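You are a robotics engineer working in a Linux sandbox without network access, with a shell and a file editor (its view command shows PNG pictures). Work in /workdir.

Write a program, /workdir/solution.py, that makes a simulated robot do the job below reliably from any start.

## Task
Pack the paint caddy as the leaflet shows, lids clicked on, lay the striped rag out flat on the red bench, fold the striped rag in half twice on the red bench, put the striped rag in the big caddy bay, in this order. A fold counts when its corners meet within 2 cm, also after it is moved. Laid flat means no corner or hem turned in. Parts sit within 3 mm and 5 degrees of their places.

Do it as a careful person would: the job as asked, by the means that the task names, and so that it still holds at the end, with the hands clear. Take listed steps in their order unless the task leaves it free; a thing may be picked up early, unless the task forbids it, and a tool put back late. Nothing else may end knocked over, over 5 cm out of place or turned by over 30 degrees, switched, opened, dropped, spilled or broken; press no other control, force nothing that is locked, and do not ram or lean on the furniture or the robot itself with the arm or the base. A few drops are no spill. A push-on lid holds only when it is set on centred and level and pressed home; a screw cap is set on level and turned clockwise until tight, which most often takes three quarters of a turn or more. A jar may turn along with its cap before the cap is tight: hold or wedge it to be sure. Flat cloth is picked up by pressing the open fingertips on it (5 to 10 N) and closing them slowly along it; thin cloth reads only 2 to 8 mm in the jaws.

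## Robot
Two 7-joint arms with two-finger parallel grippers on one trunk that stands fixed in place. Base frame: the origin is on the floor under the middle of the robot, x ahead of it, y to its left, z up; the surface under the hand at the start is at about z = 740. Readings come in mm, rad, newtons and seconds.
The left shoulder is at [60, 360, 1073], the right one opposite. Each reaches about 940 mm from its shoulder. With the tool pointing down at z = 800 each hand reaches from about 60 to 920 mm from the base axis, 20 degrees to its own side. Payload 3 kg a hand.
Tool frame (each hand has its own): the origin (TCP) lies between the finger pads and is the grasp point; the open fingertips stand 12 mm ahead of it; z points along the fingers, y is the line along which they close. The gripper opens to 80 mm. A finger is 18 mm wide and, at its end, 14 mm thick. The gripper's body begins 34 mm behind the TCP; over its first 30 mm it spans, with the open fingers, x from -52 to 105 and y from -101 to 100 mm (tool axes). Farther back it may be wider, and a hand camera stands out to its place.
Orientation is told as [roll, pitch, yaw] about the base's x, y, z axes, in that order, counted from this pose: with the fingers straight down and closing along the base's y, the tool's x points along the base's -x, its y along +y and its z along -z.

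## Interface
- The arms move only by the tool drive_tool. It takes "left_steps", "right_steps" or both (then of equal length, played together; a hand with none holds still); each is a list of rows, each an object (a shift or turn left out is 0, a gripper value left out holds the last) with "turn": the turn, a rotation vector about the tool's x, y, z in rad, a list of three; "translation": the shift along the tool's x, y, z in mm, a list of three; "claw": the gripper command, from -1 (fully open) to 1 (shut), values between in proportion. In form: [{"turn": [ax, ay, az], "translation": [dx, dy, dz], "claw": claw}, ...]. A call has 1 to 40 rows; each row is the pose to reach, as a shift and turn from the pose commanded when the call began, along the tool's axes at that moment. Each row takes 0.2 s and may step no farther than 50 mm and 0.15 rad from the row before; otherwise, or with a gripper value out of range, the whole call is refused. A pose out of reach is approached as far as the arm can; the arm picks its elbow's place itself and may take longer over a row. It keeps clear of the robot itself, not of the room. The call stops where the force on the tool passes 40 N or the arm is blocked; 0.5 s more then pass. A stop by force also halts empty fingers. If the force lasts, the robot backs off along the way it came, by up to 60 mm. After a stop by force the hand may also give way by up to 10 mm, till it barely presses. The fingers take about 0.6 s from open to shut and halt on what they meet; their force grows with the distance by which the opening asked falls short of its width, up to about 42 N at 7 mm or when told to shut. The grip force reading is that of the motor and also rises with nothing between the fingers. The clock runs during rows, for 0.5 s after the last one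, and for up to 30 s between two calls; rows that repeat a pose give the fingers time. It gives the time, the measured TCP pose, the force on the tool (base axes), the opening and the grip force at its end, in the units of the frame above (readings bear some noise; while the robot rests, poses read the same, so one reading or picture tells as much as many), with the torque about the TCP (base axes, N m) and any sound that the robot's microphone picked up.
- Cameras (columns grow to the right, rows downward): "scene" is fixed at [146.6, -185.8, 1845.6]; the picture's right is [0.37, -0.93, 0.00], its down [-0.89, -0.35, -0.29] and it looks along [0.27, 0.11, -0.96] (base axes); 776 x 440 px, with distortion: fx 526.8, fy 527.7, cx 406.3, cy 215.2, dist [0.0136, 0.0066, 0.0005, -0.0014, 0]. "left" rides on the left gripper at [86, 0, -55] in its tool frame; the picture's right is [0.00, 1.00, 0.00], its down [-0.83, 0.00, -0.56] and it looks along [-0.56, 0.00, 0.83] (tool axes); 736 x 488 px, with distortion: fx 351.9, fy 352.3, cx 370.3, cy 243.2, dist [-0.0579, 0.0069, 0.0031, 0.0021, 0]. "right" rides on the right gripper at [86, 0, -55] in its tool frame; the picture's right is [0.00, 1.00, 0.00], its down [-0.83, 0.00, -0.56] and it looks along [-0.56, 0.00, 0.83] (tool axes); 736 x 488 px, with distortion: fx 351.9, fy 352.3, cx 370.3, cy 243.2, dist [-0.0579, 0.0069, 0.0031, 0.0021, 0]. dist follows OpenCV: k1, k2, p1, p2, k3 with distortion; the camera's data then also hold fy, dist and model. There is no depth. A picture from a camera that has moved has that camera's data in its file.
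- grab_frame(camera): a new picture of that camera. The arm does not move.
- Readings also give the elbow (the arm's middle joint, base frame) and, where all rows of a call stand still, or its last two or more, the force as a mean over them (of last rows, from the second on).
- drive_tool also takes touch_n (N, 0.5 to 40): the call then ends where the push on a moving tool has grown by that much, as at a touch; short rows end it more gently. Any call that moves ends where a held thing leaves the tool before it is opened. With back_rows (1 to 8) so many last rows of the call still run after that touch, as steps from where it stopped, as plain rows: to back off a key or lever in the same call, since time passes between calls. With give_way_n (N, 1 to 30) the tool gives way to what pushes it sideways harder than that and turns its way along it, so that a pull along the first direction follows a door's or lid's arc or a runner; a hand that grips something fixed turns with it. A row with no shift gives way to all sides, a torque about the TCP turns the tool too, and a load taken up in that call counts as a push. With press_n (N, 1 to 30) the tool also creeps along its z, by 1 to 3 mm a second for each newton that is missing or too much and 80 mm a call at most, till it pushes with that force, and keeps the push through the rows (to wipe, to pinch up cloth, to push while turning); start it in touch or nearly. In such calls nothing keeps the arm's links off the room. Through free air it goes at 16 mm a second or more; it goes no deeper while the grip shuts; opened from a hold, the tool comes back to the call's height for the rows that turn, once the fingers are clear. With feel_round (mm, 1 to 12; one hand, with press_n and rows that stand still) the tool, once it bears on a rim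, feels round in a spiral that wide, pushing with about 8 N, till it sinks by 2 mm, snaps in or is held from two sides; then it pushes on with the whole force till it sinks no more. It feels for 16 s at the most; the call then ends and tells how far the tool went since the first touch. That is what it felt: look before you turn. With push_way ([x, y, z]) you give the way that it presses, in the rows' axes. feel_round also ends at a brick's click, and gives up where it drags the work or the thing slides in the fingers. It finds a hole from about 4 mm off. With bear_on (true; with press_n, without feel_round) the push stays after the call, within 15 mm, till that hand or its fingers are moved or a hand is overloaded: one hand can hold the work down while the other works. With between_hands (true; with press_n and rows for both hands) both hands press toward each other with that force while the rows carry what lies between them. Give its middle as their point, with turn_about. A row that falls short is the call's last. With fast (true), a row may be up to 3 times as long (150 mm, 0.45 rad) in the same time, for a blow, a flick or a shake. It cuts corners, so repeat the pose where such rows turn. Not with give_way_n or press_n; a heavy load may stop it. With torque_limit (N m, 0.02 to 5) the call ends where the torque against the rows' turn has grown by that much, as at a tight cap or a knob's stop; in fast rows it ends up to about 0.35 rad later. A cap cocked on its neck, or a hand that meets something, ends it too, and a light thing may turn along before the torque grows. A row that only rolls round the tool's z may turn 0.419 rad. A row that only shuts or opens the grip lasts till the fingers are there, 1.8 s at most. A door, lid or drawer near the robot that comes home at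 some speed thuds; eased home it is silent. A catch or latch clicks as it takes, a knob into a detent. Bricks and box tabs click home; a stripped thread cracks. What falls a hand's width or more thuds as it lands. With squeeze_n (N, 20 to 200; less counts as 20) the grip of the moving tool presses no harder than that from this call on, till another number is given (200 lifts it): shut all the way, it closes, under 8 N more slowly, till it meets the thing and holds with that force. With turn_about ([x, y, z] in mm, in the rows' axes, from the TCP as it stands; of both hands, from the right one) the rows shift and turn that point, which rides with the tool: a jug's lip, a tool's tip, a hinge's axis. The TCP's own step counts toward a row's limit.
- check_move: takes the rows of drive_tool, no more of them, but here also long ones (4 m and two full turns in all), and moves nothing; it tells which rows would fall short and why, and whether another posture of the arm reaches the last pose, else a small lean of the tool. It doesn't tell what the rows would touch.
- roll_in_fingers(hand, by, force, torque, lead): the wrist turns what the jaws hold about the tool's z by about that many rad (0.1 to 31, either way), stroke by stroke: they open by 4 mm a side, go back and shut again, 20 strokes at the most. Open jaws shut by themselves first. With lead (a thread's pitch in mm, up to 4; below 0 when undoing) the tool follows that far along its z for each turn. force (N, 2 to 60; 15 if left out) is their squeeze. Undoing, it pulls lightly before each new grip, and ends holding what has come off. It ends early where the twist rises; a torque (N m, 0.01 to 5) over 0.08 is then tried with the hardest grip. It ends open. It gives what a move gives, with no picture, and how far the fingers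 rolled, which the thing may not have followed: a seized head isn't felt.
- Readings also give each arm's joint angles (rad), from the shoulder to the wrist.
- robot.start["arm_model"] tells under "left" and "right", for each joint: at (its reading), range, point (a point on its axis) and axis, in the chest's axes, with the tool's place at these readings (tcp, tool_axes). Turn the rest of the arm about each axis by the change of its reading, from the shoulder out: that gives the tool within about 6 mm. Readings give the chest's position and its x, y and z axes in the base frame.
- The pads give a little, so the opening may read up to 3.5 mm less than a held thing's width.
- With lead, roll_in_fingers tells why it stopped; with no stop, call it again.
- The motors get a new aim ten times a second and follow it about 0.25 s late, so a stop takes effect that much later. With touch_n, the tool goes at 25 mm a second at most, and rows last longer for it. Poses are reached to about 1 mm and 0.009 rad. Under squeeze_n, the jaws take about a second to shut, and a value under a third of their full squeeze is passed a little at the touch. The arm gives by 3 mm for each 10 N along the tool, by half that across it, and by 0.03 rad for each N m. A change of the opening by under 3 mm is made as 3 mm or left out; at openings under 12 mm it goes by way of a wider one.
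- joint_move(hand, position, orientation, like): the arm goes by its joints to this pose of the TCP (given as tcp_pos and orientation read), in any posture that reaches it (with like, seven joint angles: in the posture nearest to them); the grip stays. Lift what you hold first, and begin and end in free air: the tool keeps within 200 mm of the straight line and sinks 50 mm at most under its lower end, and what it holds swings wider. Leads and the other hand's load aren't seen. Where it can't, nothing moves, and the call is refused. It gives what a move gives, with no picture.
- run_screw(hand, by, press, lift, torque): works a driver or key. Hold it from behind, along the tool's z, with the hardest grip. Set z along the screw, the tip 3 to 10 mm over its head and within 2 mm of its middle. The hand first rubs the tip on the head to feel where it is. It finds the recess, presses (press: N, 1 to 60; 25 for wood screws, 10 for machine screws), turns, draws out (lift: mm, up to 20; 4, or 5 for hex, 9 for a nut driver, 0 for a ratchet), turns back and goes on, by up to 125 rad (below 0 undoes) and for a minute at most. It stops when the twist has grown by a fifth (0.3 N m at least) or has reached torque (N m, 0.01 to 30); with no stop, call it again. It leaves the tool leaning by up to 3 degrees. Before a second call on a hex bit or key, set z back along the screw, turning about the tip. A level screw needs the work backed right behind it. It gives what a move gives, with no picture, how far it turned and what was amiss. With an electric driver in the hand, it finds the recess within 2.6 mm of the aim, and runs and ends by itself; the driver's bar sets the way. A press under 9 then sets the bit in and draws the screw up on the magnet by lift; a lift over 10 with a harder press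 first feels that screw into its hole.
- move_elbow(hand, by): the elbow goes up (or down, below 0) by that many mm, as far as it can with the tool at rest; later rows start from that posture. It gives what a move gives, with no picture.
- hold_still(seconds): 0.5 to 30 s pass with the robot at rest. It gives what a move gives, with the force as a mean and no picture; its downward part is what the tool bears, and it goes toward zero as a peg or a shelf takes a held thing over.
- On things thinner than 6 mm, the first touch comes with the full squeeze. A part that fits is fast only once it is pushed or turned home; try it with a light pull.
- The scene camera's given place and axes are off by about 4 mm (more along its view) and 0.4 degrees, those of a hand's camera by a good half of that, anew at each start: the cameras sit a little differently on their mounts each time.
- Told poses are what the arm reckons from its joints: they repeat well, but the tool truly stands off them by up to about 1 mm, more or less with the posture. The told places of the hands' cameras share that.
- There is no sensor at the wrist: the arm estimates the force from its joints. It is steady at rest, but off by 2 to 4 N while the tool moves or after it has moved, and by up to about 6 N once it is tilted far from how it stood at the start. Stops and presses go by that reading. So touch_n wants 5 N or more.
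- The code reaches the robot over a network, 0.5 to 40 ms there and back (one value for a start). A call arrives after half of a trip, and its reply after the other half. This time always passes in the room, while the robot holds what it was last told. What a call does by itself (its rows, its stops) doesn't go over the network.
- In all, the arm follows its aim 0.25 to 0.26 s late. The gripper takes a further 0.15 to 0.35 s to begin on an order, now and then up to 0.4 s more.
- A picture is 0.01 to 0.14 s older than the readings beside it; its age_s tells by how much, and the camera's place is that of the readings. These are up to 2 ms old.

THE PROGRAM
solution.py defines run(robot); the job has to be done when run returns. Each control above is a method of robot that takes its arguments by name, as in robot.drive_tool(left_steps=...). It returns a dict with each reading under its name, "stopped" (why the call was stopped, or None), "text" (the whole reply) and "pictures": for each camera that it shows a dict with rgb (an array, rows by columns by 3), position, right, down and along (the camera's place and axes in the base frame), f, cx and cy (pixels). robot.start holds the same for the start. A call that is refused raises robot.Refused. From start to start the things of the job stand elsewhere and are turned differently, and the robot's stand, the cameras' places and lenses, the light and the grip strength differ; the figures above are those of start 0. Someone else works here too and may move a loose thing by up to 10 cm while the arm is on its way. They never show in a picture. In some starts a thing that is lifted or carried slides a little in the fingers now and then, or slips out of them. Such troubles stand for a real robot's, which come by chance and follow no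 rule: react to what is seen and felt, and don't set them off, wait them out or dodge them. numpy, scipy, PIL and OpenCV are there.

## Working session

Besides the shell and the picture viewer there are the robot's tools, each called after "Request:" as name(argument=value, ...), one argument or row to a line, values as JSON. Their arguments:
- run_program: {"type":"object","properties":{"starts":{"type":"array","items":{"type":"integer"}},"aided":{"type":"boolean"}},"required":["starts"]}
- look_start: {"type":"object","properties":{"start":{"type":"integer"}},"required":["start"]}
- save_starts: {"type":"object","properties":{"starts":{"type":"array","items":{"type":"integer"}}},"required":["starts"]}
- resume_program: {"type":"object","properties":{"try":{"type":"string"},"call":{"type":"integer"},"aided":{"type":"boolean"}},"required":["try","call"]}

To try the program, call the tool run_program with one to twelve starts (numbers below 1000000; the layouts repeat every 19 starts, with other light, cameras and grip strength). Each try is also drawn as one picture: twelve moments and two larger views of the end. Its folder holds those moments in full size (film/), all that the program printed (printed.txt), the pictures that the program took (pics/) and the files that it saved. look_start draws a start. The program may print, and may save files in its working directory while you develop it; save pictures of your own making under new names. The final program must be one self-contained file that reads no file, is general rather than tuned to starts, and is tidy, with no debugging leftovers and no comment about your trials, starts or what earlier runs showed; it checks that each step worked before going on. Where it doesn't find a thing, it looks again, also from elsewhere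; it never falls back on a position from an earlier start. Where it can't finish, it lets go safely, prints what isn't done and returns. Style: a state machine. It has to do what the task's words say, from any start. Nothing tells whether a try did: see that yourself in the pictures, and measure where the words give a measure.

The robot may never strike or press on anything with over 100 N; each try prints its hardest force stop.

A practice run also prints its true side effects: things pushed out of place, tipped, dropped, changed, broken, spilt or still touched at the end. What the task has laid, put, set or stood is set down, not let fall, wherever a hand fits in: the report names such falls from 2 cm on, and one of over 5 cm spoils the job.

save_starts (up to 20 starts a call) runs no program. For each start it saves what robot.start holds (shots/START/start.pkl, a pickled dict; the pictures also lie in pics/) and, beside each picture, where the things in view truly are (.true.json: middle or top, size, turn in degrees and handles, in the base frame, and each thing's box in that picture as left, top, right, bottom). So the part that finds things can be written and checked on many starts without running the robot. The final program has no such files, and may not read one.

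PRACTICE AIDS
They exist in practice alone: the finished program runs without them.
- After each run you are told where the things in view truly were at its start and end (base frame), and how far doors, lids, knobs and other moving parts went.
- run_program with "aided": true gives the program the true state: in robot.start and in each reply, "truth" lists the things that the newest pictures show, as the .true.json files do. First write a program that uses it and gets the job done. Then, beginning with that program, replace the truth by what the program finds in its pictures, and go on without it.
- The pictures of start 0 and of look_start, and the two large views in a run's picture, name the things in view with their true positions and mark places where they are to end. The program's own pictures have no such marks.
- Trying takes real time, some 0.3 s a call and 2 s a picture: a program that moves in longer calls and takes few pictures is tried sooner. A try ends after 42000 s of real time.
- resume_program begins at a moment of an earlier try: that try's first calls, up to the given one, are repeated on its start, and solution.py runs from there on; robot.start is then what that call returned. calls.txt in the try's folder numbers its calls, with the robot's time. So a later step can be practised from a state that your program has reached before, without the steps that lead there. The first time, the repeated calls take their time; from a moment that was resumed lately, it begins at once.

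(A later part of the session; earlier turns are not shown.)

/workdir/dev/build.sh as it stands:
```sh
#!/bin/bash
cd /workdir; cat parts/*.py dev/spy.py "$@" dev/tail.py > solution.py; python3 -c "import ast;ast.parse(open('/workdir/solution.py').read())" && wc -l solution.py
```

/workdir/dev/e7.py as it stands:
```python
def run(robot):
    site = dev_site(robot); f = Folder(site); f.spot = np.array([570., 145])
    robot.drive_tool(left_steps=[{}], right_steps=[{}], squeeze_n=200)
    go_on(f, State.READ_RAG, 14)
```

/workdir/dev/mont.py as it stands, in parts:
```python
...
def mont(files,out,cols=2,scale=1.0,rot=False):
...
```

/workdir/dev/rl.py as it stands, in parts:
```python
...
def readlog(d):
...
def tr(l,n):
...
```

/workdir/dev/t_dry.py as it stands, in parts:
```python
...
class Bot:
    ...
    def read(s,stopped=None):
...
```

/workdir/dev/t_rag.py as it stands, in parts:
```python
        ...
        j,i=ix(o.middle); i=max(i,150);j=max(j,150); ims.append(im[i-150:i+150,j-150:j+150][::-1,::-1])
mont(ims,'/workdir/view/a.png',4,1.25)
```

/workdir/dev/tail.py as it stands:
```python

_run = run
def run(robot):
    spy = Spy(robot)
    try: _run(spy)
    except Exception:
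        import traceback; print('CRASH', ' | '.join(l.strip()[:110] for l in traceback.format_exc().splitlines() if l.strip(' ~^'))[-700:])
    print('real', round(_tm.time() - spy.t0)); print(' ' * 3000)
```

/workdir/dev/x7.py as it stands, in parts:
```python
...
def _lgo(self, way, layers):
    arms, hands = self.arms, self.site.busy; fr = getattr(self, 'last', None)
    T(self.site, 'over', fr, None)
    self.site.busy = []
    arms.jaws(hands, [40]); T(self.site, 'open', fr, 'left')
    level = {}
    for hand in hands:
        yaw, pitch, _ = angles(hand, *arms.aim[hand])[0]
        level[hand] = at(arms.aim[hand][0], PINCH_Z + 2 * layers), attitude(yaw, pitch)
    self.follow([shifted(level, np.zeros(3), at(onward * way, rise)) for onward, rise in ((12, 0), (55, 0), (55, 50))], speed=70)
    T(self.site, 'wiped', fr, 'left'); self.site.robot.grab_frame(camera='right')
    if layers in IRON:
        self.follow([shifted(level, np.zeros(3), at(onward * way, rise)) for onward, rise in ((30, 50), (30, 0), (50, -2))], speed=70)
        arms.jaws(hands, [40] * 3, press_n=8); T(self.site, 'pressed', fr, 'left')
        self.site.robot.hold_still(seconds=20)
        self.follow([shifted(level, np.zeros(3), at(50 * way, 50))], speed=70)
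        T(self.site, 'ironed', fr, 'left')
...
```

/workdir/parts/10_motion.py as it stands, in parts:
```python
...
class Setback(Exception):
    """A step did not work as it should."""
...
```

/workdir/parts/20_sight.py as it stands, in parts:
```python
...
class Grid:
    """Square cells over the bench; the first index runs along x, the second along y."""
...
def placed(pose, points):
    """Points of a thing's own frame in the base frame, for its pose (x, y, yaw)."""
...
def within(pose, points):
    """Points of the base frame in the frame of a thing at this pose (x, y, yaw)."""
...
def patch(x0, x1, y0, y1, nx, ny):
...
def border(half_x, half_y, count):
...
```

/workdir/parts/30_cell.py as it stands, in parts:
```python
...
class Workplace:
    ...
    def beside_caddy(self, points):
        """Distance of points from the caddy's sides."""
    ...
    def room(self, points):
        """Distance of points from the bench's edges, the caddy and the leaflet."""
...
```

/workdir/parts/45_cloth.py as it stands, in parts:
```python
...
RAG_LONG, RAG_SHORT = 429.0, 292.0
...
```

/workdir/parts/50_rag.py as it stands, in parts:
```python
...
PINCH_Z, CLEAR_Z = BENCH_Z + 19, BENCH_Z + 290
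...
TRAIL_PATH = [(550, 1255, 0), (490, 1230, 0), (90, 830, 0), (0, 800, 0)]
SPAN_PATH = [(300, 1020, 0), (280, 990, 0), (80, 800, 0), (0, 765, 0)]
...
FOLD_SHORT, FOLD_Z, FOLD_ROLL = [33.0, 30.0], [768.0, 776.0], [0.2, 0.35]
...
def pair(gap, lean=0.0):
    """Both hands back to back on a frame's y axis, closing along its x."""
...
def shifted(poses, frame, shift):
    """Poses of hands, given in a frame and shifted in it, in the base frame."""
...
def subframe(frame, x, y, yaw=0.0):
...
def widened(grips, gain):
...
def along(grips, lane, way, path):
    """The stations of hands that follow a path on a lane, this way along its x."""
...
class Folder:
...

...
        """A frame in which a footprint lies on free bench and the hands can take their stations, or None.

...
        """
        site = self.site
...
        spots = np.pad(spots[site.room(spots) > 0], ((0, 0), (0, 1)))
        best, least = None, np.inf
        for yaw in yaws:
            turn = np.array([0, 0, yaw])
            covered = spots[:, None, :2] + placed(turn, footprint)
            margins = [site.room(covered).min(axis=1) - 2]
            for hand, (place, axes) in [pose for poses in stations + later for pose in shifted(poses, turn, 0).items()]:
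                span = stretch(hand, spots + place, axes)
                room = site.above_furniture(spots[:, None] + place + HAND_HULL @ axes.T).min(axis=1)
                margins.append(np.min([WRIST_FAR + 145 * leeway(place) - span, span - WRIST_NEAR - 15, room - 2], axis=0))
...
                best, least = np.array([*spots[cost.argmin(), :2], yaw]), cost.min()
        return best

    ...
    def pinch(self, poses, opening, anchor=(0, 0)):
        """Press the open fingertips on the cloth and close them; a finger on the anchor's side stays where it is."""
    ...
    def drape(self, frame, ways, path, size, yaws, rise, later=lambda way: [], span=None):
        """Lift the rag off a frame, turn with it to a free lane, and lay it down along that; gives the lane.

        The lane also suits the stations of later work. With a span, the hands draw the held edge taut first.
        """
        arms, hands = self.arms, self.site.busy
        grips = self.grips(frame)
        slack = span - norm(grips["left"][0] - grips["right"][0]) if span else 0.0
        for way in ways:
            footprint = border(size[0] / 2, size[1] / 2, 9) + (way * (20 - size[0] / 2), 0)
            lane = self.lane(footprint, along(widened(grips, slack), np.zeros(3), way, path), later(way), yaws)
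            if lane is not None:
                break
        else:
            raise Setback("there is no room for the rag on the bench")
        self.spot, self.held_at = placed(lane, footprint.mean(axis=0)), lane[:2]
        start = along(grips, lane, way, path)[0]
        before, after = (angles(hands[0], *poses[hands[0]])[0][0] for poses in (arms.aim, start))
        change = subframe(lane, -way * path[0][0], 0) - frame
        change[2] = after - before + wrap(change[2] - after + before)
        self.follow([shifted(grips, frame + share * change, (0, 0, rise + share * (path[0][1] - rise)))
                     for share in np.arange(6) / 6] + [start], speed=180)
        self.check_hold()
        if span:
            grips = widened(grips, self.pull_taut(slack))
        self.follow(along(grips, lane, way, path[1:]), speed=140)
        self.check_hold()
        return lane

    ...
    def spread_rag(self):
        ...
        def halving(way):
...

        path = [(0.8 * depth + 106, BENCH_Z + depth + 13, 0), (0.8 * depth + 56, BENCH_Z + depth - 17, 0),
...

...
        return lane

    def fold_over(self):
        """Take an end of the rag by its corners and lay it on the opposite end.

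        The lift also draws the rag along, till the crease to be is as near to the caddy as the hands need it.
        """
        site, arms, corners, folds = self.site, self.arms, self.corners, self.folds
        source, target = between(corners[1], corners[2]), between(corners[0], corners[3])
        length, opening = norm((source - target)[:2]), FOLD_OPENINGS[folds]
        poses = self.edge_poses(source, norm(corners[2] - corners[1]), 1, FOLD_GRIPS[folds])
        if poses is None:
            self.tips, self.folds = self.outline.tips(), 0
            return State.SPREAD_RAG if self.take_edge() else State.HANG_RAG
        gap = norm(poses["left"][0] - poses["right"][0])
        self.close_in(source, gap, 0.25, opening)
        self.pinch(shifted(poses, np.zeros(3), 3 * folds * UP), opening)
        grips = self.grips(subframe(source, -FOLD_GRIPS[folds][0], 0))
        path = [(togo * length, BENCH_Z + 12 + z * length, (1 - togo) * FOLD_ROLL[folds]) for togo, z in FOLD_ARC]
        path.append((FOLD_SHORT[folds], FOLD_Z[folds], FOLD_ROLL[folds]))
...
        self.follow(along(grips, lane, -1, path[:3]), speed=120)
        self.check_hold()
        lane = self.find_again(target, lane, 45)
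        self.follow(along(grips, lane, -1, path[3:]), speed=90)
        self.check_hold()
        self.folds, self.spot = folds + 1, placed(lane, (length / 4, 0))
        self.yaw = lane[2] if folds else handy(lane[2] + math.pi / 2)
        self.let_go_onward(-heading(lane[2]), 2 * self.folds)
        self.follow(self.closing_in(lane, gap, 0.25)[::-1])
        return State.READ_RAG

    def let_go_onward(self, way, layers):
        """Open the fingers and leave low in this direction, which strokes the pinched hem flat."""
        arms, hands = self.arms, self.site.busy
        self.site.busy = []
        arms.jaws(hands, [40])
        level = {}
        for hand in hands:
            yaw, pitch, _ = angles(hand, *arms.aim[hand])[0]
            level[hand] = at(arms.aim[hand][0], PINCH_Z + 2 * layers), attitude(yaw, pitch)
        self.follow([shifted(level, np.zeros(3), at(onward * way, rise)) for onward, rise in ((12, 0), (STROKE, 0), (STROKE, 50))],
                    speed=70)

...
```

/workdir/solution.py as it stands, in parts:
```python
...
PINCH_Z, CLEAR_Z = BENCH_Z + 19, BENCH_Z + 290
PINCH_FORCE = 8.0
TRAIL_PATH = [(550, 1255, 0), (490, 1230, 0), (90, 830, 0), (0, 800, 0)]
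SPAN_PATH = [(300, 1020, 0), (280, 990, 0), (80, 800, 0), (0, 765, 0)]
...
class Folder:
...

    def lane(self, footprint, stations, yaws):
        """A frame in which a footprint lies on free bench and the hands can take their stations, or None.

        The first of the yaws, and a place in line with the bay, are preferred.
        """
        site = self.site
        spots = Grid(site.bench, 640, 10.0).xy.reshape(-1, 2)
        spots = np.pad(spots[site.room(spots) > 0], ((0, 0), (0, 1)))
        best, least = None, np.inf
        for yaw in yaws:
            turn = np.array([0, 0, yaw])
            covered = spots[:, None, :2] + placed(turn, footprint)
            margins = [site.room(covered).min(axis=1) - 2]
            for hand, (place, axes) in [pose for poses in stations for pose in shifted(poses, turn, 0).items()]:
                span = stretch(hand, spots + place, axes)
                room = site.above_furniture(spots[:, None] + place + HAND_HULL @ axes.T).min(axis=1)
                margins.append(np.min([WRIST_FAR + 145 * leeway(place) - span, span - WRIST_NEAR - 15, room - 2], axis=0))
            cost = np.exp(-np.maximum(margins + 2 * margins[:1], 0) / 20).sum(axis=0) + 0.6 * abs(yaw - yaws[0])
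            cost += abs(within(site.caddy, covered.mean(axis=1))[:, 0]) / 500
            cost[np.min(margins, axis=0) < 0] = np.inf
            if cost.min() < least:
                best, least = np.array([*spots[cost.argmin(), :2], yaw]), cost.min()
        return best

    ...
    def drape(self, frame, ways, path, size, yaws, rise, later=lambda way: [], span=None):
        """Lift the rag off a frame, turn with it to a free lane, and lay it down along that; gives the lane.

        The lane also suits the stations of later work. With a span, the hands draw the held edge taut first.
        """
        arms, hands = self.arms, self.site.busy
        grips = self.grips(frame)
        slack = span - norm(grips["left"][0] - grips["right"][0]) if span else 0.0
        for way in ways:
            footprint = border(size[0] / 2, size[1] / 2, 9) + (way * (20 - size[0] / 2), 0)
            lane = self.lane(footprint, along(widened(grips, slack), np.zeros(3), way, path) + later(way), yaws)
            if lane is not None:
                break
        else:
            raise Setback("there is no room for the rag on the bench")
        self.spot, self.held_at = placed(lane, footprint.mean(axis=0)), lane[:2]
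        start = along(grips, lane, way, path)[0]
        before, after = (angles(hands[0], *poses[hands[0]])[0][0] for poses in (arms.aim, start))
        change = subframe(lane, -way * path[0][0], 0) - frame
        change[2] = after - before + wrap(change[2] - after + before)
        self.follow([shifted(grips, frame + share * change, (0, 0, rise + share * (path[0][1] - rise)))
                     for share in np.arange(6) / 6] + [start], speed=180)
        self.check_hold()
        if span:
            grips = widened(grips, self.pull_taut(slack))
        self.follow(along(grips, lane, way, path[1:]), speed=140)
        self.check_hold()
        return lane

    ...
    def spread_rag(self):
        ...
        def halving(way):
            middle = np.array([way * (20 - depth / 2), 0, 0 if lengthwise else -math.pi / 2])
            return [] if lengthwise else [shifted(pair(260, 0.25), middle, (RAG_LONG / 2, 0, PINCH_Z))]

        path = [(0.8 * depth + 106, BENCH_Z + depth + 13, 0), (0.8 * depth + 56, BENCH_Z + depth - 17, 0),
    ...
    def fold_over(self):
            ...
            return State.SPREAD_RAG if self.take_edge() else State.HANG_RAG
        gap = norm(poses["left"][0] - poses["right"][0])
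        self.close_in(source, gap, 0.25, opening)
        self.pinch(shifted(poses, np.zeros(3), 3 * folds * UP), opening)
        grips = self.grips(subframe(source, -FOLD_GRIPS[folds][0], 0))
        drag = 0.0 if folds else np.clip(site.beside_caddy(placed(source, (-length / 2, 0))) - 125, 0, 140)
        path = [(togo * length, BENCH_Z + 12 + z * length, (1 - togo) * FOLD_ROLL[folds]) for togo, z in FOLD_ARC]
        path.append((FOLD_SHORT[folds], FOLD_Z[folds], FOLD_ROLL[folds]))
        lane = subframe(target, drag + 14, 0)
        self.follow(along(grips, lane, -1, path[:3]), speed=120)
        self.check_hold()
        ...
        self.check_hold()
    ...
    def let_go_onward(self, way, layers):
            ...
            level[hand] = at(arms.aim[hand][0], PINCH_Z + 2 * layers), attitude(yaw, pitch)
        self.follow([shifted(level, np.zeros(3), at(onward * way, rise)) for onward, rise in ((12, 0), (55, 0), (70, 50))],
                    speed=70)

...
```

```bash
cd /workdir && python3 - <<'E'
s=open('parts/50_rag.py').read()
s=s.replace('''    def lane(self, footprint, stations, yaws):
        """A frame in which a footprint lies on free bench and the hands can take their stations, or None.

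        The first of the yaws, and a place in line with the bay, are preferred.
        """
        site = self.site
        spots = Grid(site.bench, 640, 10.0).xy.reshape(-1, 2)
        spots = np.pad(spots[site.room(spots) > 0], ((0, 0), (0, 1)))
''','''    def lane(self, footprint, stations, later, yaws, spots=None):
        """A frame in which a footprint lies on free bench and the hands can take their stations, or None.

        Room for the stations of later work, the first of the yaws and a place in line with the bay are preferred.
        """
        site = self.site
        spots = Grid(site.bench, 640, 10.0).xy.reshape(-1, 2) if spots is None else spots
        spots = np.pad(spots[site.room(spots) > 0], ((0, 0), (0, 1)))
''')
s=s.replace('''for pose in shifted(poses, turn, 0).items()]:''','''for pose in shifted(poses, turn, 0).items()]:''').replace("[pose for poses in stations for pose in shifted(poses, turn, 0)","[pose for poses in stations + later for pose in shifted(poses, turn, 0)")
s=s.replace('''            cost = np.exp(-np.maximum(margins + 2 * margins[:1], 0) / 20).sum(axis=0) + 0.6 * abs(yaw - yaws[0])
            cost += abs(within(site.caddy, covered.mean(axis=1))[:, 0]) / 500
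            cost[np.min(margins, axis=0) < 0] = np.inf
            if cost.min() < least:''','''            cost = np.exp(-np.maximum(margins + 2 * margins[:1], -200) / 20).sum(axis=0) + 0.6 * abs(yaw - yaws[0])
            cost += abs(within(site.caddy, covered.mean(axis=1))[:, 0]) / 500 + 3 * (np.min(margins, axis=0) < 0)
            cost[np.min(margins[:1 + sum(map(len, stations))], axis=0) < 0] = np.inf
            if cost.min(initial=np.inf) < least:''')
s=s.replace("along(widened(grips, slack), np.zeros(3), way, path) + later(way), yaws)","along(widened(grips, slack), np.zeros(3), way, path), later(way), yaws)")
s=s.replace('''            middle = np.array([way * (20 - depth / 2), 0, 0 if lengthwise else -math.pi / 2])
            return [] if lengthwise else [shifted(pair(260, 0.25), middle, (RAG_LONG / 2, 0, PINCH_Z))]
''','''            middle = np.array([way * (20 - depth / 2), 0, -math.pi / 2])
            stations = [shifted(pair(self.edge - 26), np.zeros(3), (way * STROKE, 0, PINCH_Z))]
            return stations + [shifted(pair(264, 0.25), middle, (RAG_LONG / 2 - 16, 0, PINCH_Z))] * (not lengthwise)
''')
s=s.replace('''        drag = 0.0 if folds else np.clip(site.beside_caddy(placed(source, (-length / 2, 0))) - 125, 0, 280)
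''','')
s=s.replace('''        lane = subframe(target, drag + 14, 0)
''','''        lane = subframe(target, 14, 0) if folds else self.halving_lane(target, grips)
''')
s=s.replace('''    def fold_over(self):''','''    def halving_lane(self, target, grips):
        """How far the rag is best drawn along in the first fold, for the sake of both folds; gives its trailing end."""
        middle = np.array([RAG_LONG / 4, 0, math.pi / 2])
        lane = self.lane(placed(middle, border(RAG_SHORT / 2, RAG_LONG / 4, 9)),
                         along(grips, np.zeros(3), -1, [(FOLD_SHORT[0] - STROKE, PINCH_Z, 0)]),
                         along(pair(160, 0.25), middle, -1, [(x, PINCH_Z, 0) for x in (130, -175)]),
                         target[2:], placed(target, patch(14, 294, 0, 0, 29, 1)))
        if lane is None:
            raise Setback("there is no room to fold the rag")
        return lane

    def fold_over(self):''')
s=s.replace("((12, 0), (55, 0), (70, 50))","((12, 0), (STROKE, 0), (STROKE, 50))")
s=s.replace("PINCH_FORCE = 8.0\n","PINCH_FORCE, STROKE = 8.0, 55.0\n")
open('parts/50_rag.py','w').write(s)
s=open('dev/x7.py').read()
s=s.replace("((12, 0), (55, 0), (70, 50))","((12, 0), (55, 0), (55, 50))")
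open('dev/x7.py','w').write(s)
E
grep -n "^def patch" -A6 parts/20_sight.py; cd dev; (K="((1,1),)" python3 t_dry.py > /tmp/a.txt & K="((1,-1),)" python3 t_dry.py > /tmp/b.txt; wait; cat /tmp/a.txt /tmp/b.txt)
```

```text
168:def patch(x0, x1, y0, y1, nx, ny):
169-    return np.array([(x, y) for x in np.linspace(x0, x1, nx) for y in np.linspace(y0, y1, ny)])
170-
171-
172-def border(half_x, half_y, count):
173-    return np.vstack([patch(-half_x, half_x, -half_y, half_y, *n) for n in ((count, 2), (2, count))])
174-
1 0 [570. -75.] 13 165 [[15,615,-6,-1]] 
1 1 [620. -25.] 13 166 [[185,565,-6,1]] 
1 2 [620.  25.] 13 165 [[-85,605,-6,-1]] FOLD_TW/l/near=25
1 3 [670. -75.] 13 165 [[165,565,-6,1]] 
1 4 [720. -75.] 13 165 [[-115,605,-6,-1]] 
1 5 [720. -25.] 13 165 [[135,525,-6,1]] 
1 6 [670.  75.] 13 164 [[-105,535,-6,-1]] 
1 7 [720.  25.] 13 165 [[115,505,-6,1]] 
1 8 [770.  75.] 16 243 [[-145,465,-6,-1],[-145,465,-6,-1]] 
1 9 [670. -75.] 13 165 [[165,565,-6,1]] 
1 10 [620. -25.] 13 165 [[-45,585,-6,-1]] 
1 11 [620. -75.] 13 167 [[185,615,-6,1]] 
1 12 [ 670. -125.] 13 165 [[-85,615,-6,-1]] 
1 13 [720.  75.] 13 164 [[135,425,-6,1]] 
1 14 [670. -75.] 13 164 [[-85,615,-6,-1]] 
1 15 [770.  75.] 16 187 [[115,415,-6,1],[115,415,-6,1],[115,415,-6,1],[115,415,-6,1],[115,415,-6,1]] SPREAD_/r/far=7
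1 16 [ 720. -125.] 13 165 [[-115,645,-6,-1]] 
1 17 [720. -25.] 13 165 [[135,535,-6,1]] SPREAD_/r/hit=4
1 18 [620. -25.] 13 165 [[-65,625,-6,-1]] FOLD_TW/l/near=2
1 0 [570. -75.] 13 166 [[245,595,-6,1]] 
1 1 [620. -25.] 13 165 [[-45,585,-6,-1]] 
1 2 [620.  25.] 13 165 [[165,565,-6,1]] FOLD_TW/l/near=24
1 3 [670. -75.] 13 165 [[-85,615,-6,-1]] 
1 4 [720. -75.] 13 165 [[135,565,-6,1]] 
1 5 [720. -25.] 13 164 [[-115,555,-6,-1]] 
1 6 [670.  75.] 13 164 [[145,495,-6,1]] 
1 7 [720.  25.] 13 164 [[-115,545,-6,-1]] 
1 8 [770.  75.] 16 186 [[115,415,-6,1],[115,405,-6,1],[115,405,-6,1],[115,405,-6,1],[115,405,-6,1]] SPREAD_/r/far=7
1 9 [670. -75.] 13 164 [[-85,615,-6,-1]] 
1 10 [620. -25.] 13 165 [[185,555,-6,1]] 
1 11 [620. -75.] 13 165 [[-45,625,-6,-1]] 
1 12 [ 670. -125.] 13 166 [[145,615,-6,1]] 
1 13 [720.  75.] 16 228 [[-105,455,-6,-1],[-105,455,-6,-1]] 
1 14 [670. -75.] 13 165 [[165,565,-6,1]] 
1 15 [770.  75.] 16 243 [[-145,465,-6,-1],[-145,465,-6,-1]] 
1 16 [ 720. -125.] 13 165 [[135,605,-6,1]] 
1 17 [720. -25.] 13 165 [[-115,555,-6,-1]] 
1 18 [620. -25.] 13 167 [[165,595,-6,1]] FOLD_TW/l/near=18
```

```bash
cd /workdir && dev/build.sh dev/e6.py dev/site.py.txt dev/x7.py dev/e7.py && cat dev/site.py.txt
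```

```text
2424 solution.py

def dev_site(robot):
    robot.start = robot.hold_still(seconds=0.5); site = Workplace(robot); site.packed = set(PARTS)
    site.bench, site.caddy, site.leaflet = np.array([718.0, -24.0, 0.0]), np.array([564.13419, -299.24928, -0.01068]), np.array([826.0, -216.0, -0.13963])
    site.mounts = dict(right=np.array([0.73528, -1.0286, -4.19311, 0.0028, -0.00205, 0.00251]), left=np.array([0.439, 0.69055, -1.29945, 0.00225, 0.00206, -0.00512]))
    site.gains = dict(right=np.array([0.99333, 1.0, 0.99686]), left=np.array([0.99961, 1.0, 0.9887]))
    return site
```

Request:
resume_program(
  try="026_start43",
  call=286,
  aided=true,
)

```text
start 43: the program ran to its end; ended at 615 s after 110 calls; force stops 0; side effects: none; picture: runs/027_start43/film.png
truly, at the start (base frame, mm): green sample pot middle [407.0, 326.0, 771.0], turned -139.0 degrees; blue sample pot middle [515.0, 496.0, 771.0], turned -39.0 degrees; yellow sample pot middle [701.0, 390.0, 771.0], turned -10.0 degrees; orange sample pot middle [664.0, 276.0, 771.0], turned -111.0 degrees; sash brush middle [525.0, -55.0, 748.0], turned 75.0 degrees; green pot lid middle [538.0, 240.0, 747.0], turned -62.0 degrees; blue pot lid middle [489.0, 83.0, 747.0], turned 46.0 degrees; yellow pot lid middle [531.0, 371.0, 747.0], turned -18.0 degrees; orange pot lid middle [428.0, 213.0, 747.0], turned -63.0 degrees; striped rag middle [681.0, 96.0, 756.0], its own corners [[561.0, 106.0, 741.0], [643.0, 159.0, 742.0], [836.0, 137.0, 741.0], [728.0, 19.0, 777.0]], 23% lying open; red bench top [720.0, -25.0, 740.0], turned -90.0 degrees; big caddy bay top [565.0, -231.0, 746.0], turned -90.0 degrees; paint caddy middle [565.0, -300.0, 758.0], turned -90.0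 degrees; leaflet middle [921.0, -229.0, 873.0], turned -97.0 degrees
truly, at the end (base frame, mm): green sample pot middle [464.0, -373.0, 777.0], turned -142.0 degrees; blue sample pot middle [532.0, -373.0, 777.0], turned -37.0 degrees; yellow sample pot middle [600.0, -374.0, 777.0], turned -11.0 degrees; orange sample pot middle [668.0, -374.0, 777.0], turned -158.0 degrees; sash brush middle [565.0, -438.0, 768.0], turned -90.0 degrees; green pot lid middle [464.0, -373.0, 806.0], turned -75.0 degrees; blue pot lid middle [532.0, -373.0, 806.0], turned 48.0 degrees; yellow pot lid middle [600.0, -374.0, 806.0], turned -18.0 degrees; orange pot lid middle [668.0, -374.0, 806.0], turned -62.0 degrees; striped rag middle [570.0, -238.0, 752.0], its own corners [[662.0, -244.0, 769.0], [648.0, -213.0, 748.0], [677.0, -178.0, 747.0], [669.0, -240.0, 755.0]], 22% lying open; red bench top [720.0, -25.0, 740.0], turned -90.0 degrees; big caddy bay top [565.0, -230.0, 746.0], turned -90.0 degrees; paint caddy middle [565.0, -299.0, 758.0], turned -90.0 degrees; leaflet middle [921.0, -229.0, 873.0], turned -97.0 degrees
```

```bash
cd /workdir && grep -E "^(==|RAG|QUAD|TRUE|CRASH|real|Setback)" runs/027_start43/printed.txt | cut -c1-220; ls runs/027_start43/pics | head -80 | tr '\n' ' '
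```

```text
== READ_RAG 5 # 2
QUAD 0 False [[432.0, 436.0], [292.0, 288.0]] [4.0, 1.0, 28.0, 6.0] 0.991
== SPREAD_RAG 153 # 11
RAG over [[675, 4, 29], [443, 56, 22], [459, 458, 1], [720, 429, 9]] 0.92 29.0 w [2.4, 2.4] # 20
RAG open [[694, 2, 22], [444, 56, 22], [460, 458, 1], [736, 428, 16]] 0.97 22.0 w [40.5, 40.5] # 22
RAG wiped [[703, -3, 6], [444, 56, 22], [460, 458, 1], [744, 426, 15]] 0.97 22.0 w [40.5, 40.5] # 24
== READ_RAG 317 # 25
QUAD 0 False [[437.0, 435.0], [295.0, 291.0]] [5.0, 27.0, 1.0, 1.0] 1.008
== FOLD_ONCE 326 # 27
RAG refound [10.0, 16.0, 0.8]
RAG mid [[150, 126, 129], [142, -121, 115], [0, -142, 1], [2, 141, 15]] 0.53 140.0 w [2.4, 2.1] # 40
RAG over [[35, 136, 24], [28, -110, 13], [1, -143, 1], [-11, 143, 14]] 0.5 38.0 w [2.4, 2.1] # 43
RAG open [[31, 135, 38], [23, -101, 3], [1, -142, 1], [-12, 144, 14]] 0.5 38.0 w [40.5, 39.9] # 45
RAG wiped [[-20, 138, 6], [17, -102, 2], [1, -142, 1], [-15, 149, 9]] 0.5 18.0 w [40.5, 39.9] # 47
RAG pressed [[-26, 140, 4], [17, -103, 2], [0, -141, 0], [-21, 150, 2]] 0.5 17.0 w [40.5, 40.2] # 51
RAG ironed [[-24, 142, 10], [17, -103, 2], [1, -143, 1], [-21, 148, 8]] 0.5 18.0 w [40.5, 39.9] # 54
== READ_RAG 784 # 55
QUAD 1 True [[300.0, 292.0], [215.0, 217.0]] [3.0, 1.0, 2.0, 2.0] 0.984
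TRUE 1 [[734, 267, 750], [486, 250, 742], [448, 270, 741], [740, 263, 748]] xy 292 3d 292 0.5 758.0
== FOLD_TWICE 800 # 59
RAG refound [10.0, -3.0, -1.2]
RAG mid [[81, 102, 100], [39, 91, 2], [0, 109, 1], [80, 98, 80]] 0.22 105.0 w [3.9, 4.5] # 72
RAG over [[34, 99, 42], [38, 85, 2], [1, 110, 1], [35, 94, 22]] 0.21 46.0 w [3.9, 4.5] # 75
RAG open [[43, 84, 55], [38, 85, 2], [0, 109, 1], [51, 97, 32]] 0.22 55.0 w [39.9, 40.5] # 77
RAG wiped [[11, 93, 39], [9, 85, 2], [-28, 109, 1], [17, 100, 26]] 0.22 42.0 w [39.9, 40.5] # 79
== READ_RAG 1132 # 81
QUAD 2 False [[126.0, 130.0], [230.0, 218.0]] [4.0, 4.0, 5.0, 3.0] 0.87
TRUE 2 [[485, 251, 778], [482, 243, 742], [447, 270, 741], [491, 258, 766]] xy 46 3d 56 0.22 781.0
== STOW_RAG 1140 # 83
== TURN_RAG 1140 # 83
== READ_RAG 1208 # 88
QUAD 2 False [[124.0, 131.0], [227.0, 217.0]] [2.0, 3.0, 5.0, 5.0] 0.858
TRUE 2 [[656, 144, 775], [646, 146, 742], [657, 189, 741], [664, 142, 762]] xy 48 3d 56 0.22 780.0
== STOW_RAG 1216 # 90
== TURN_RAG 1216 # 90
== READ_RAG 1252 # 95
QUAD 2 False [[124.0, 130.0], [227.0, 217.0]] [3.0, 4.0, 5.0, 3.0] 0.856
TRUE 2 [[660, 100, 771], [650, 110, 742], [672, 149, 741], [667, 98, 759]] xy 51 3d 59 0.22 778.0
== STOW_RAG 1258 # 97
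real 1429
326_left.json 326_left.png 330_left.json 330_left.png 337_left.json 337_left.png 338_right.json 338_right.png 340_left.json 340_left.png 341_right.json 341_right.png 346_left.json 346_left.png 347_right.json 347_right.png 349_left.json 349_left.png 351_left.json 351_left.png 352_right.json 352_right.png 354_left.json 354_left.png 362_left.json 362_left.png 363_right.json 363_right.png 365_left.json 365_left.png 366_right.json 366_right.png 367_left.json 367_left.png 368_right.json 368_right.png 371_left.json 371_left.png 372_right.json 372_right.png 374_left.json 374_left.png 376_left.json 376_left.png 377_right.json 377_right.png 380_left.json 380_left.png 384_left.json 384_left.png 387_left.json 387_left.png 389_left.json 389_left.png 397_left.json 397_left.png 398_right.json 398_right.png 400_left.json 400_left.png 401_right.json 401_right.png 402_left.json 402_left.png 403_right.json 403_right.png 405_left.json 405_left.png 406_right.json 406_right.png 408_left.json 408_left.png 410_left.json 410_left.png 411_right.json 411_right.png 414_left.json 414_left.png 422_left.json 422_left.png 
```

```bash
cd /workdir/dev && cat mont.py && python3 - <<'E'
from lib import *
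d='/workdir/runs/027_start43/pics/'
L=['326_left','340_left','341_right','346_left','347_right','351_left','352_right','354_left','365_left','366_right','371_left','372_right']
im=[cv2.putText(cv2.imread(d+n+'.png')[::-1,::-1].copy(),n,(10,30),0,1,(0,255,0),2) for n in L]
cv2.imwrite('/workdir/view/a.png',cv2.resize(np.vstack([np.hstack(im[i:i+3]) for i in range(0,12,3)]),None,fx=.75,fy=.75,interpolation=cv2.INTER_AREA))
L=['376_left','377_right','387_left','400_left','405_left','406_right','408_left','410_left','411_right','414_left','422_left','429_left']
L=[n for n in L if os.path.exists(d+n+'.png')]; L+=L[:12-len(L)]
im=[cv2.putText(cv2.imread(d+n+'.png')[::-1,::-1].copy(),n,(10,30),0,1,(0,255,0),2) for n in L]
cv2.imwrite('/workdir/view/b.png',cv2.resize(np.vstack([np.hstack(im[i:i+3]) for i in range(0,12,3)]),None,fx=.75,fy=.75,interpolation=cv2.INTER_AREA))
E
```

```text
import sys,cv2,numpy as np,os
def mont(files,out,cols=2,scale=1.0,rot=False):
    ims=[]
    for f in files:
        im=cv2.imread(f) if isinstance(f,str) else f
        if rot: im=im[::-1,::-1].copy()
        im=cv2.resize(im,None,fx=scale,fy=scale,interpolation=cv2.INTER_AREA if scale<1 else cv2.INTER_CUBIC)
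        if isinstance(f,str): cv2.putText(im,'/'.join(f.split('/')[1:2]+f.split('/')[-1:])[:-4],(4,14),0,0.45,(0,255,255),1)
        ims.append(im)
    h=max(i.shape[0] for i in ims);w=max(i.shape[1] for i in ims)
    ims=[cv2.copyMakeBorder(i,0,h-i.shape[0],0,w-i.shape[1],0) for i in ims]
    while len(ims)%cols: ims.append(ims[0]*0)
    cv2.imwrite(out,np.vstack([np.hstack(ims[k:k+cols]) for k in range(0,len(ims),cols)]))
if __name__=='__main__':
    a=sys.argv[1:]
    mont(a[4:],a[0],int(a[1]),float(a[2]),a[3]=='r')
```

View /workdir/view/a.png

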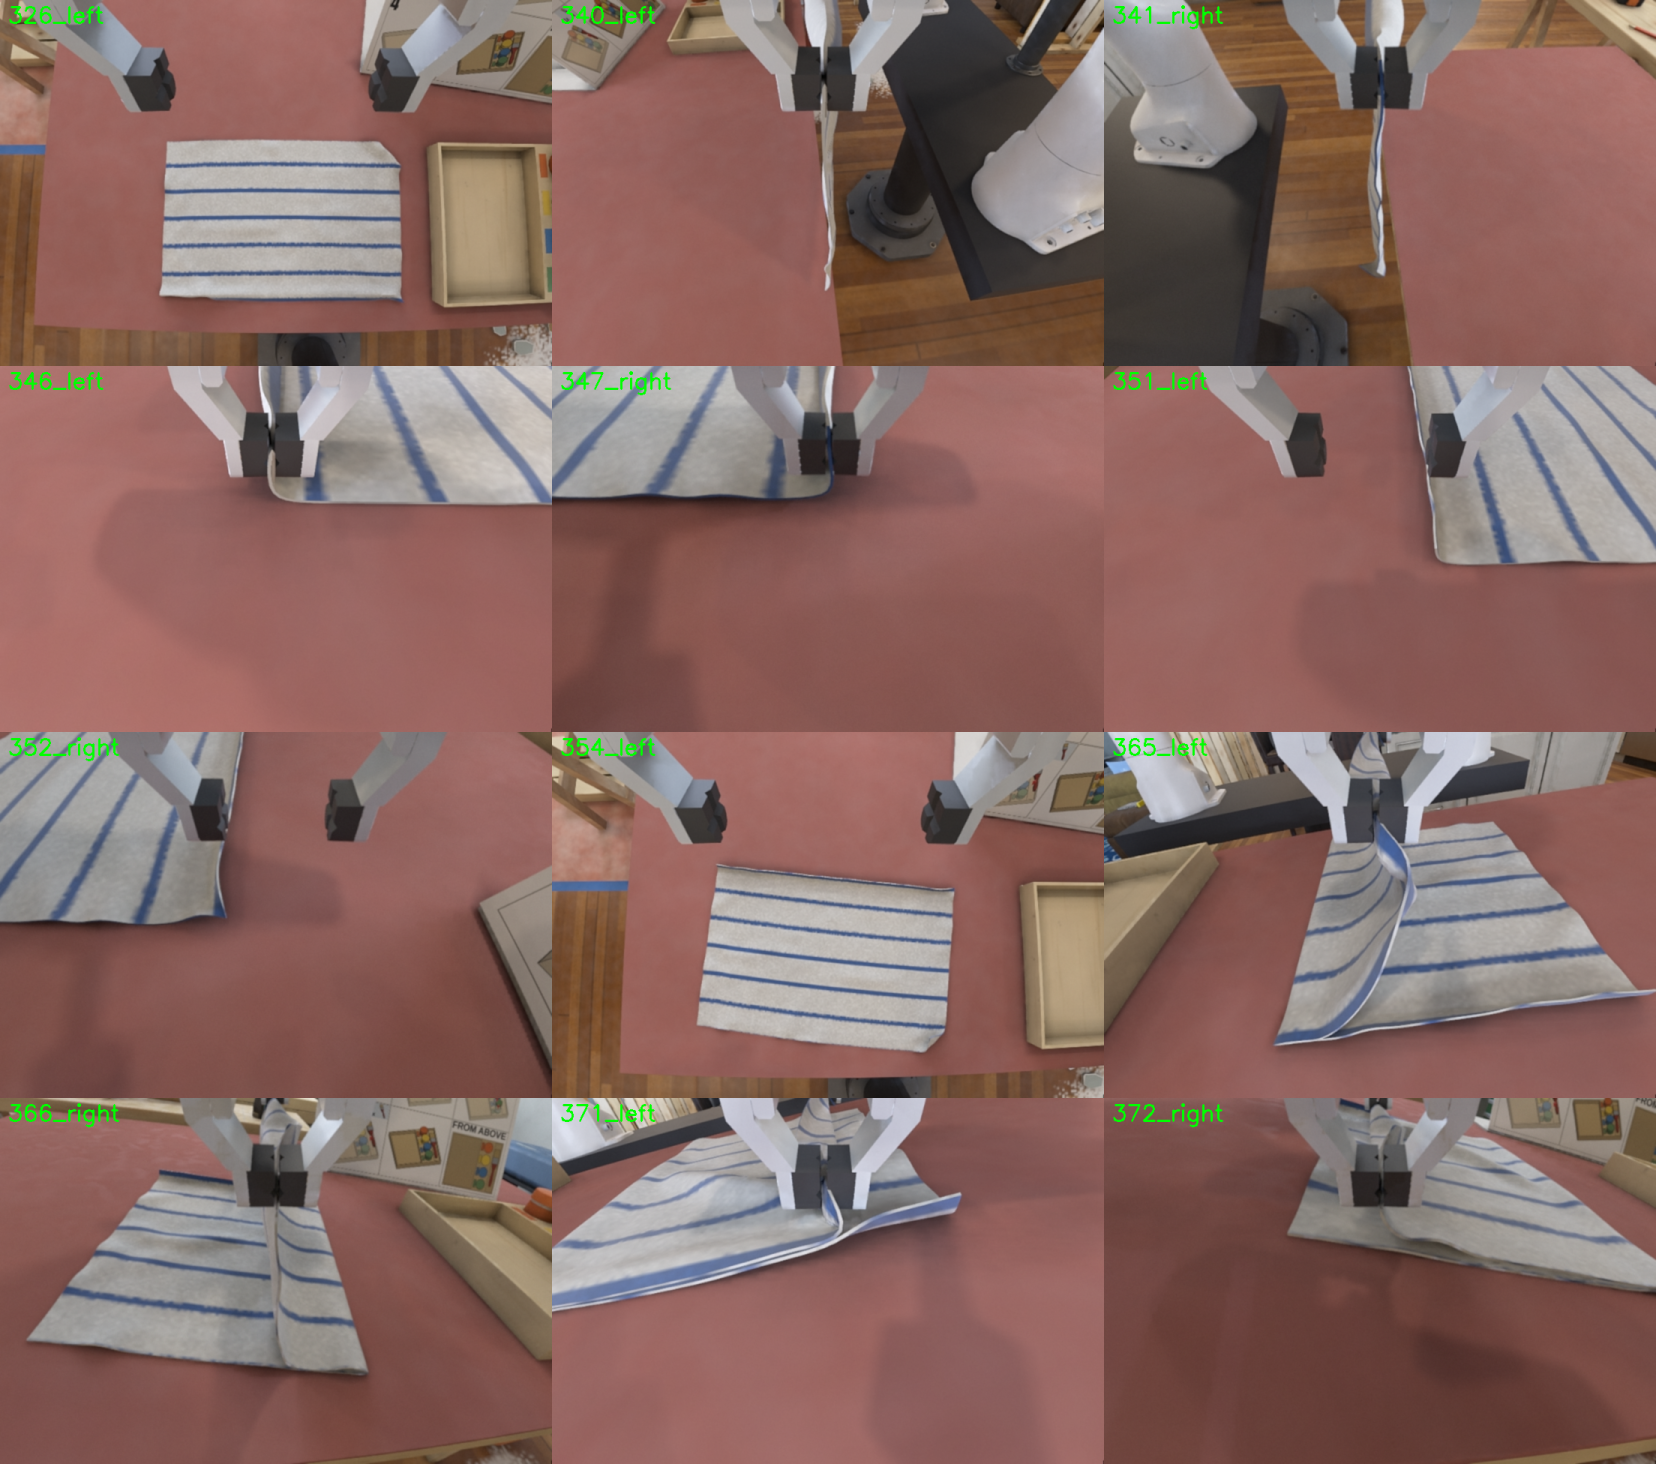

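View /workdir/view/b.png

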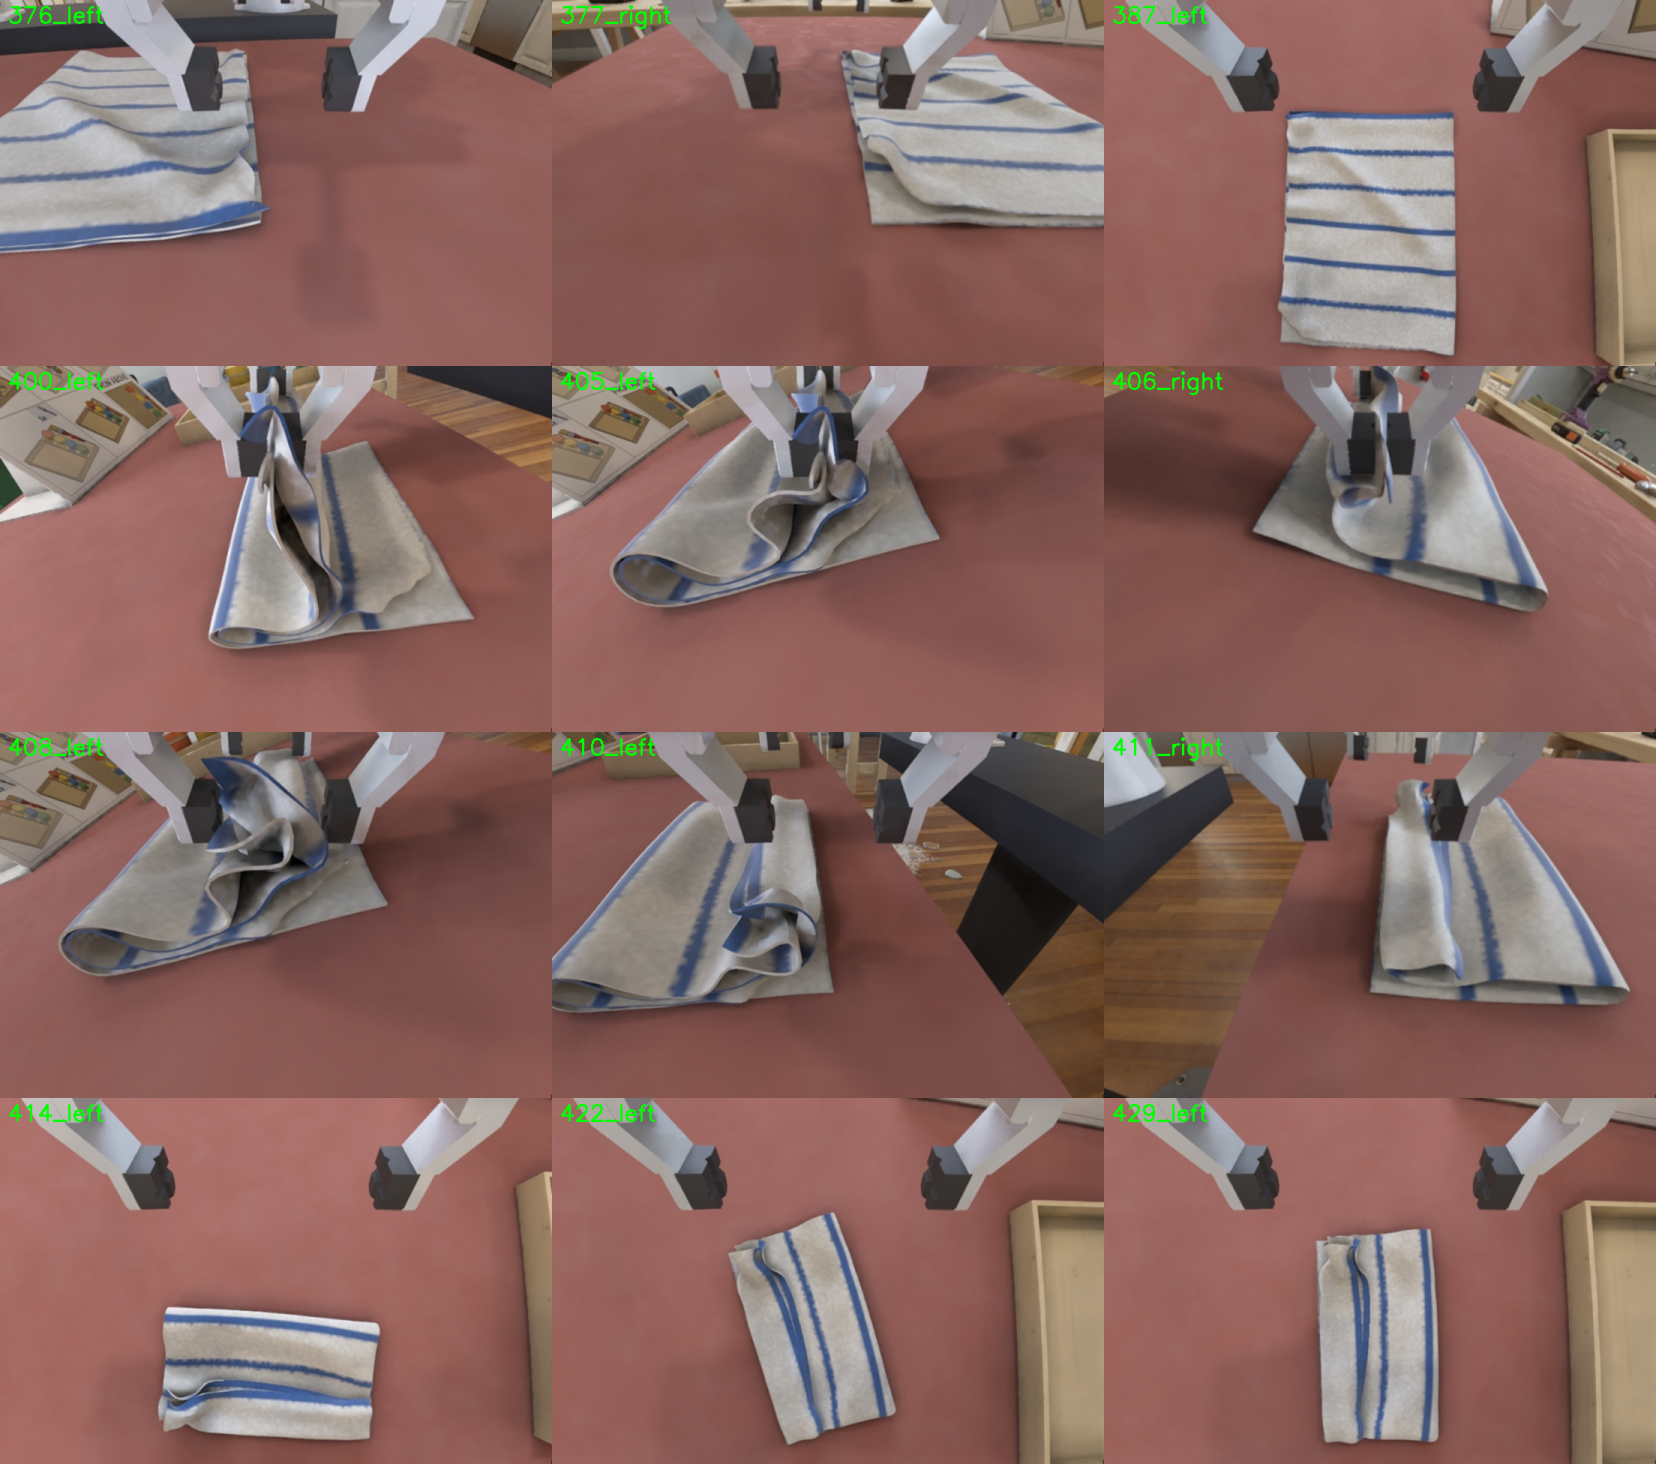

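```bash
cd /workdir
sed -n '/== STOW_RAG 1258/,$p' runs/027_start43/printed.txt | cut -c1-200 | head -40; ls runs/027_start43/pics | grep png | tail -8; cd dev; python3 - <<'E'
from lib import *
L=[l for l in readlog('/workdir/runs/027_start43') if l['call']=='grab_frame'][-5:]
for l in L:
    c=np.array(tr(l,'striped rag')['own_corners']); print(l['n'],l['png'],(c-c[2]).tolist())
mont([l['png'] for l in L[1:]],'/workdir/view/a.png',2,1,True)
E
```

```text
== STOW_RAG 1258 # 97
  #98 t=595.0 r=6.8 L16 [401.9, 679.5, 998.2] o[0.003, 0.009, 0.503] F[1.3, -1.0, -0.3] w79.8 R16 [630.9, -230.5, 986.4] o[-0.002, 0.499, -0.012] F[-1.2, 0.6, -0.9] w80.1  
  #99 pic right
  #100 t=597.2 r=3.4 R8 [572.8, 25.5, 852.7] o[-0.007, 0.0, 0.014] F[-0.5, -1.4, 0.8] w44.1  
  #101 t=598.4 r=1.8 R3 [572.9, 26.0, 784.7] o[-0.005, 0.0, 0.016] F[-1.2, -1.5, 0.0] w44.1  
  #102 t=599.8 r=4.7 R2 [573.0, 25.8, 762.5] o[-0.005, 0.0, 0.014] F[-0.7, -0.4, 0.0] w44.1 {'touch_n': 10} 
  #103 t=600.9 r=6.8 R3 [573.5, 26.0, 755.7] o[0.0, -0.002, 0.015] F[-2.5, -1.8, 5.7] w43.8 {'press_n': 8.0} 
  #104 t=604.9 r=32.0 R14 [573.8, 45.1, 756.1] o[-0.002, 0.0, 0.011] F[0.2, -2.4, 7.6] w11.4 {'press_n': 8.0} 
  #105 pic right
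  #106 t=611.0 r=73.7 R28 [564.6, -284.7, 771.0] o[-0.304, -0.002, 0.004] F[-0.1, 0.7, 2.3] w8.4  
  #107 pic right
  #108 t=612.2 r=16.3 R1 [565.6, -287.0, 767.6] o[-0.302, -0.002, 0.005] F[1.2, 0.5, 2.9] w8.7 {'touch_n': 8} ["stopped in row 1 (right hand): the force on the tool changed by as much as was asked; th
  #109 t=613.3 r=10.6 R1 [565.6, -286.8, 768.8] o[-0.3, -0.004, 0.003] F[0.8, -2.9, 7.9] w24.9  
  #110 t=614.9 r=8.8 R5 [565.0, -296.9, 815.9] o[-0.302, -0.002, 0.006] F[-0.6, -1.0, 0.4] w25.5  
real 1429
                                                                                                                                                                                                        
410_left.png
411_right.png
414_left.png
422_left.png
429_left.png
431_right.png
437_right.png
440_right.png
90 /workdir/runs/027_start43/pics/422_left.png [[-1.0, -45.0, 34.0], [-11.0, -43.0, 1.0], [0.0, 0.0, 0.0], [7.0, -47.0, 21.0]]
97 /workdir/runs/027_start43/pics/429_left.png [[-12.0, -49.0, 30.0], [-22.0, -39.0, 1.0], [0.0, 0.0, 0.0], [-5.0, -51.0, 18.0]]
99 /workdir/runs/027_start43/pics/431_right.png [[-12.0, -49.0, 30.0], [-22.0, -39.0, 1.0], [0.0, 0.0, 0.0], [-5.0, -51.0, 18.0]]
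105 /workdir/runs/027_start43/pics/437_right.png [[-13.0, -48.0, 29.0], [-23.0, -38.0, 1.0], [0.0, 0.0, 0.0], [-6.0, -50.0, 18.0]]
107 /workdir/runs/027_start43/pics/440_right.png [[-14.0, -66.0, 22.0], [-29.0, -36.0, 1.0], [0.0, 0.0, 0.0], [-7.0, -61.0, 7.0]]
```

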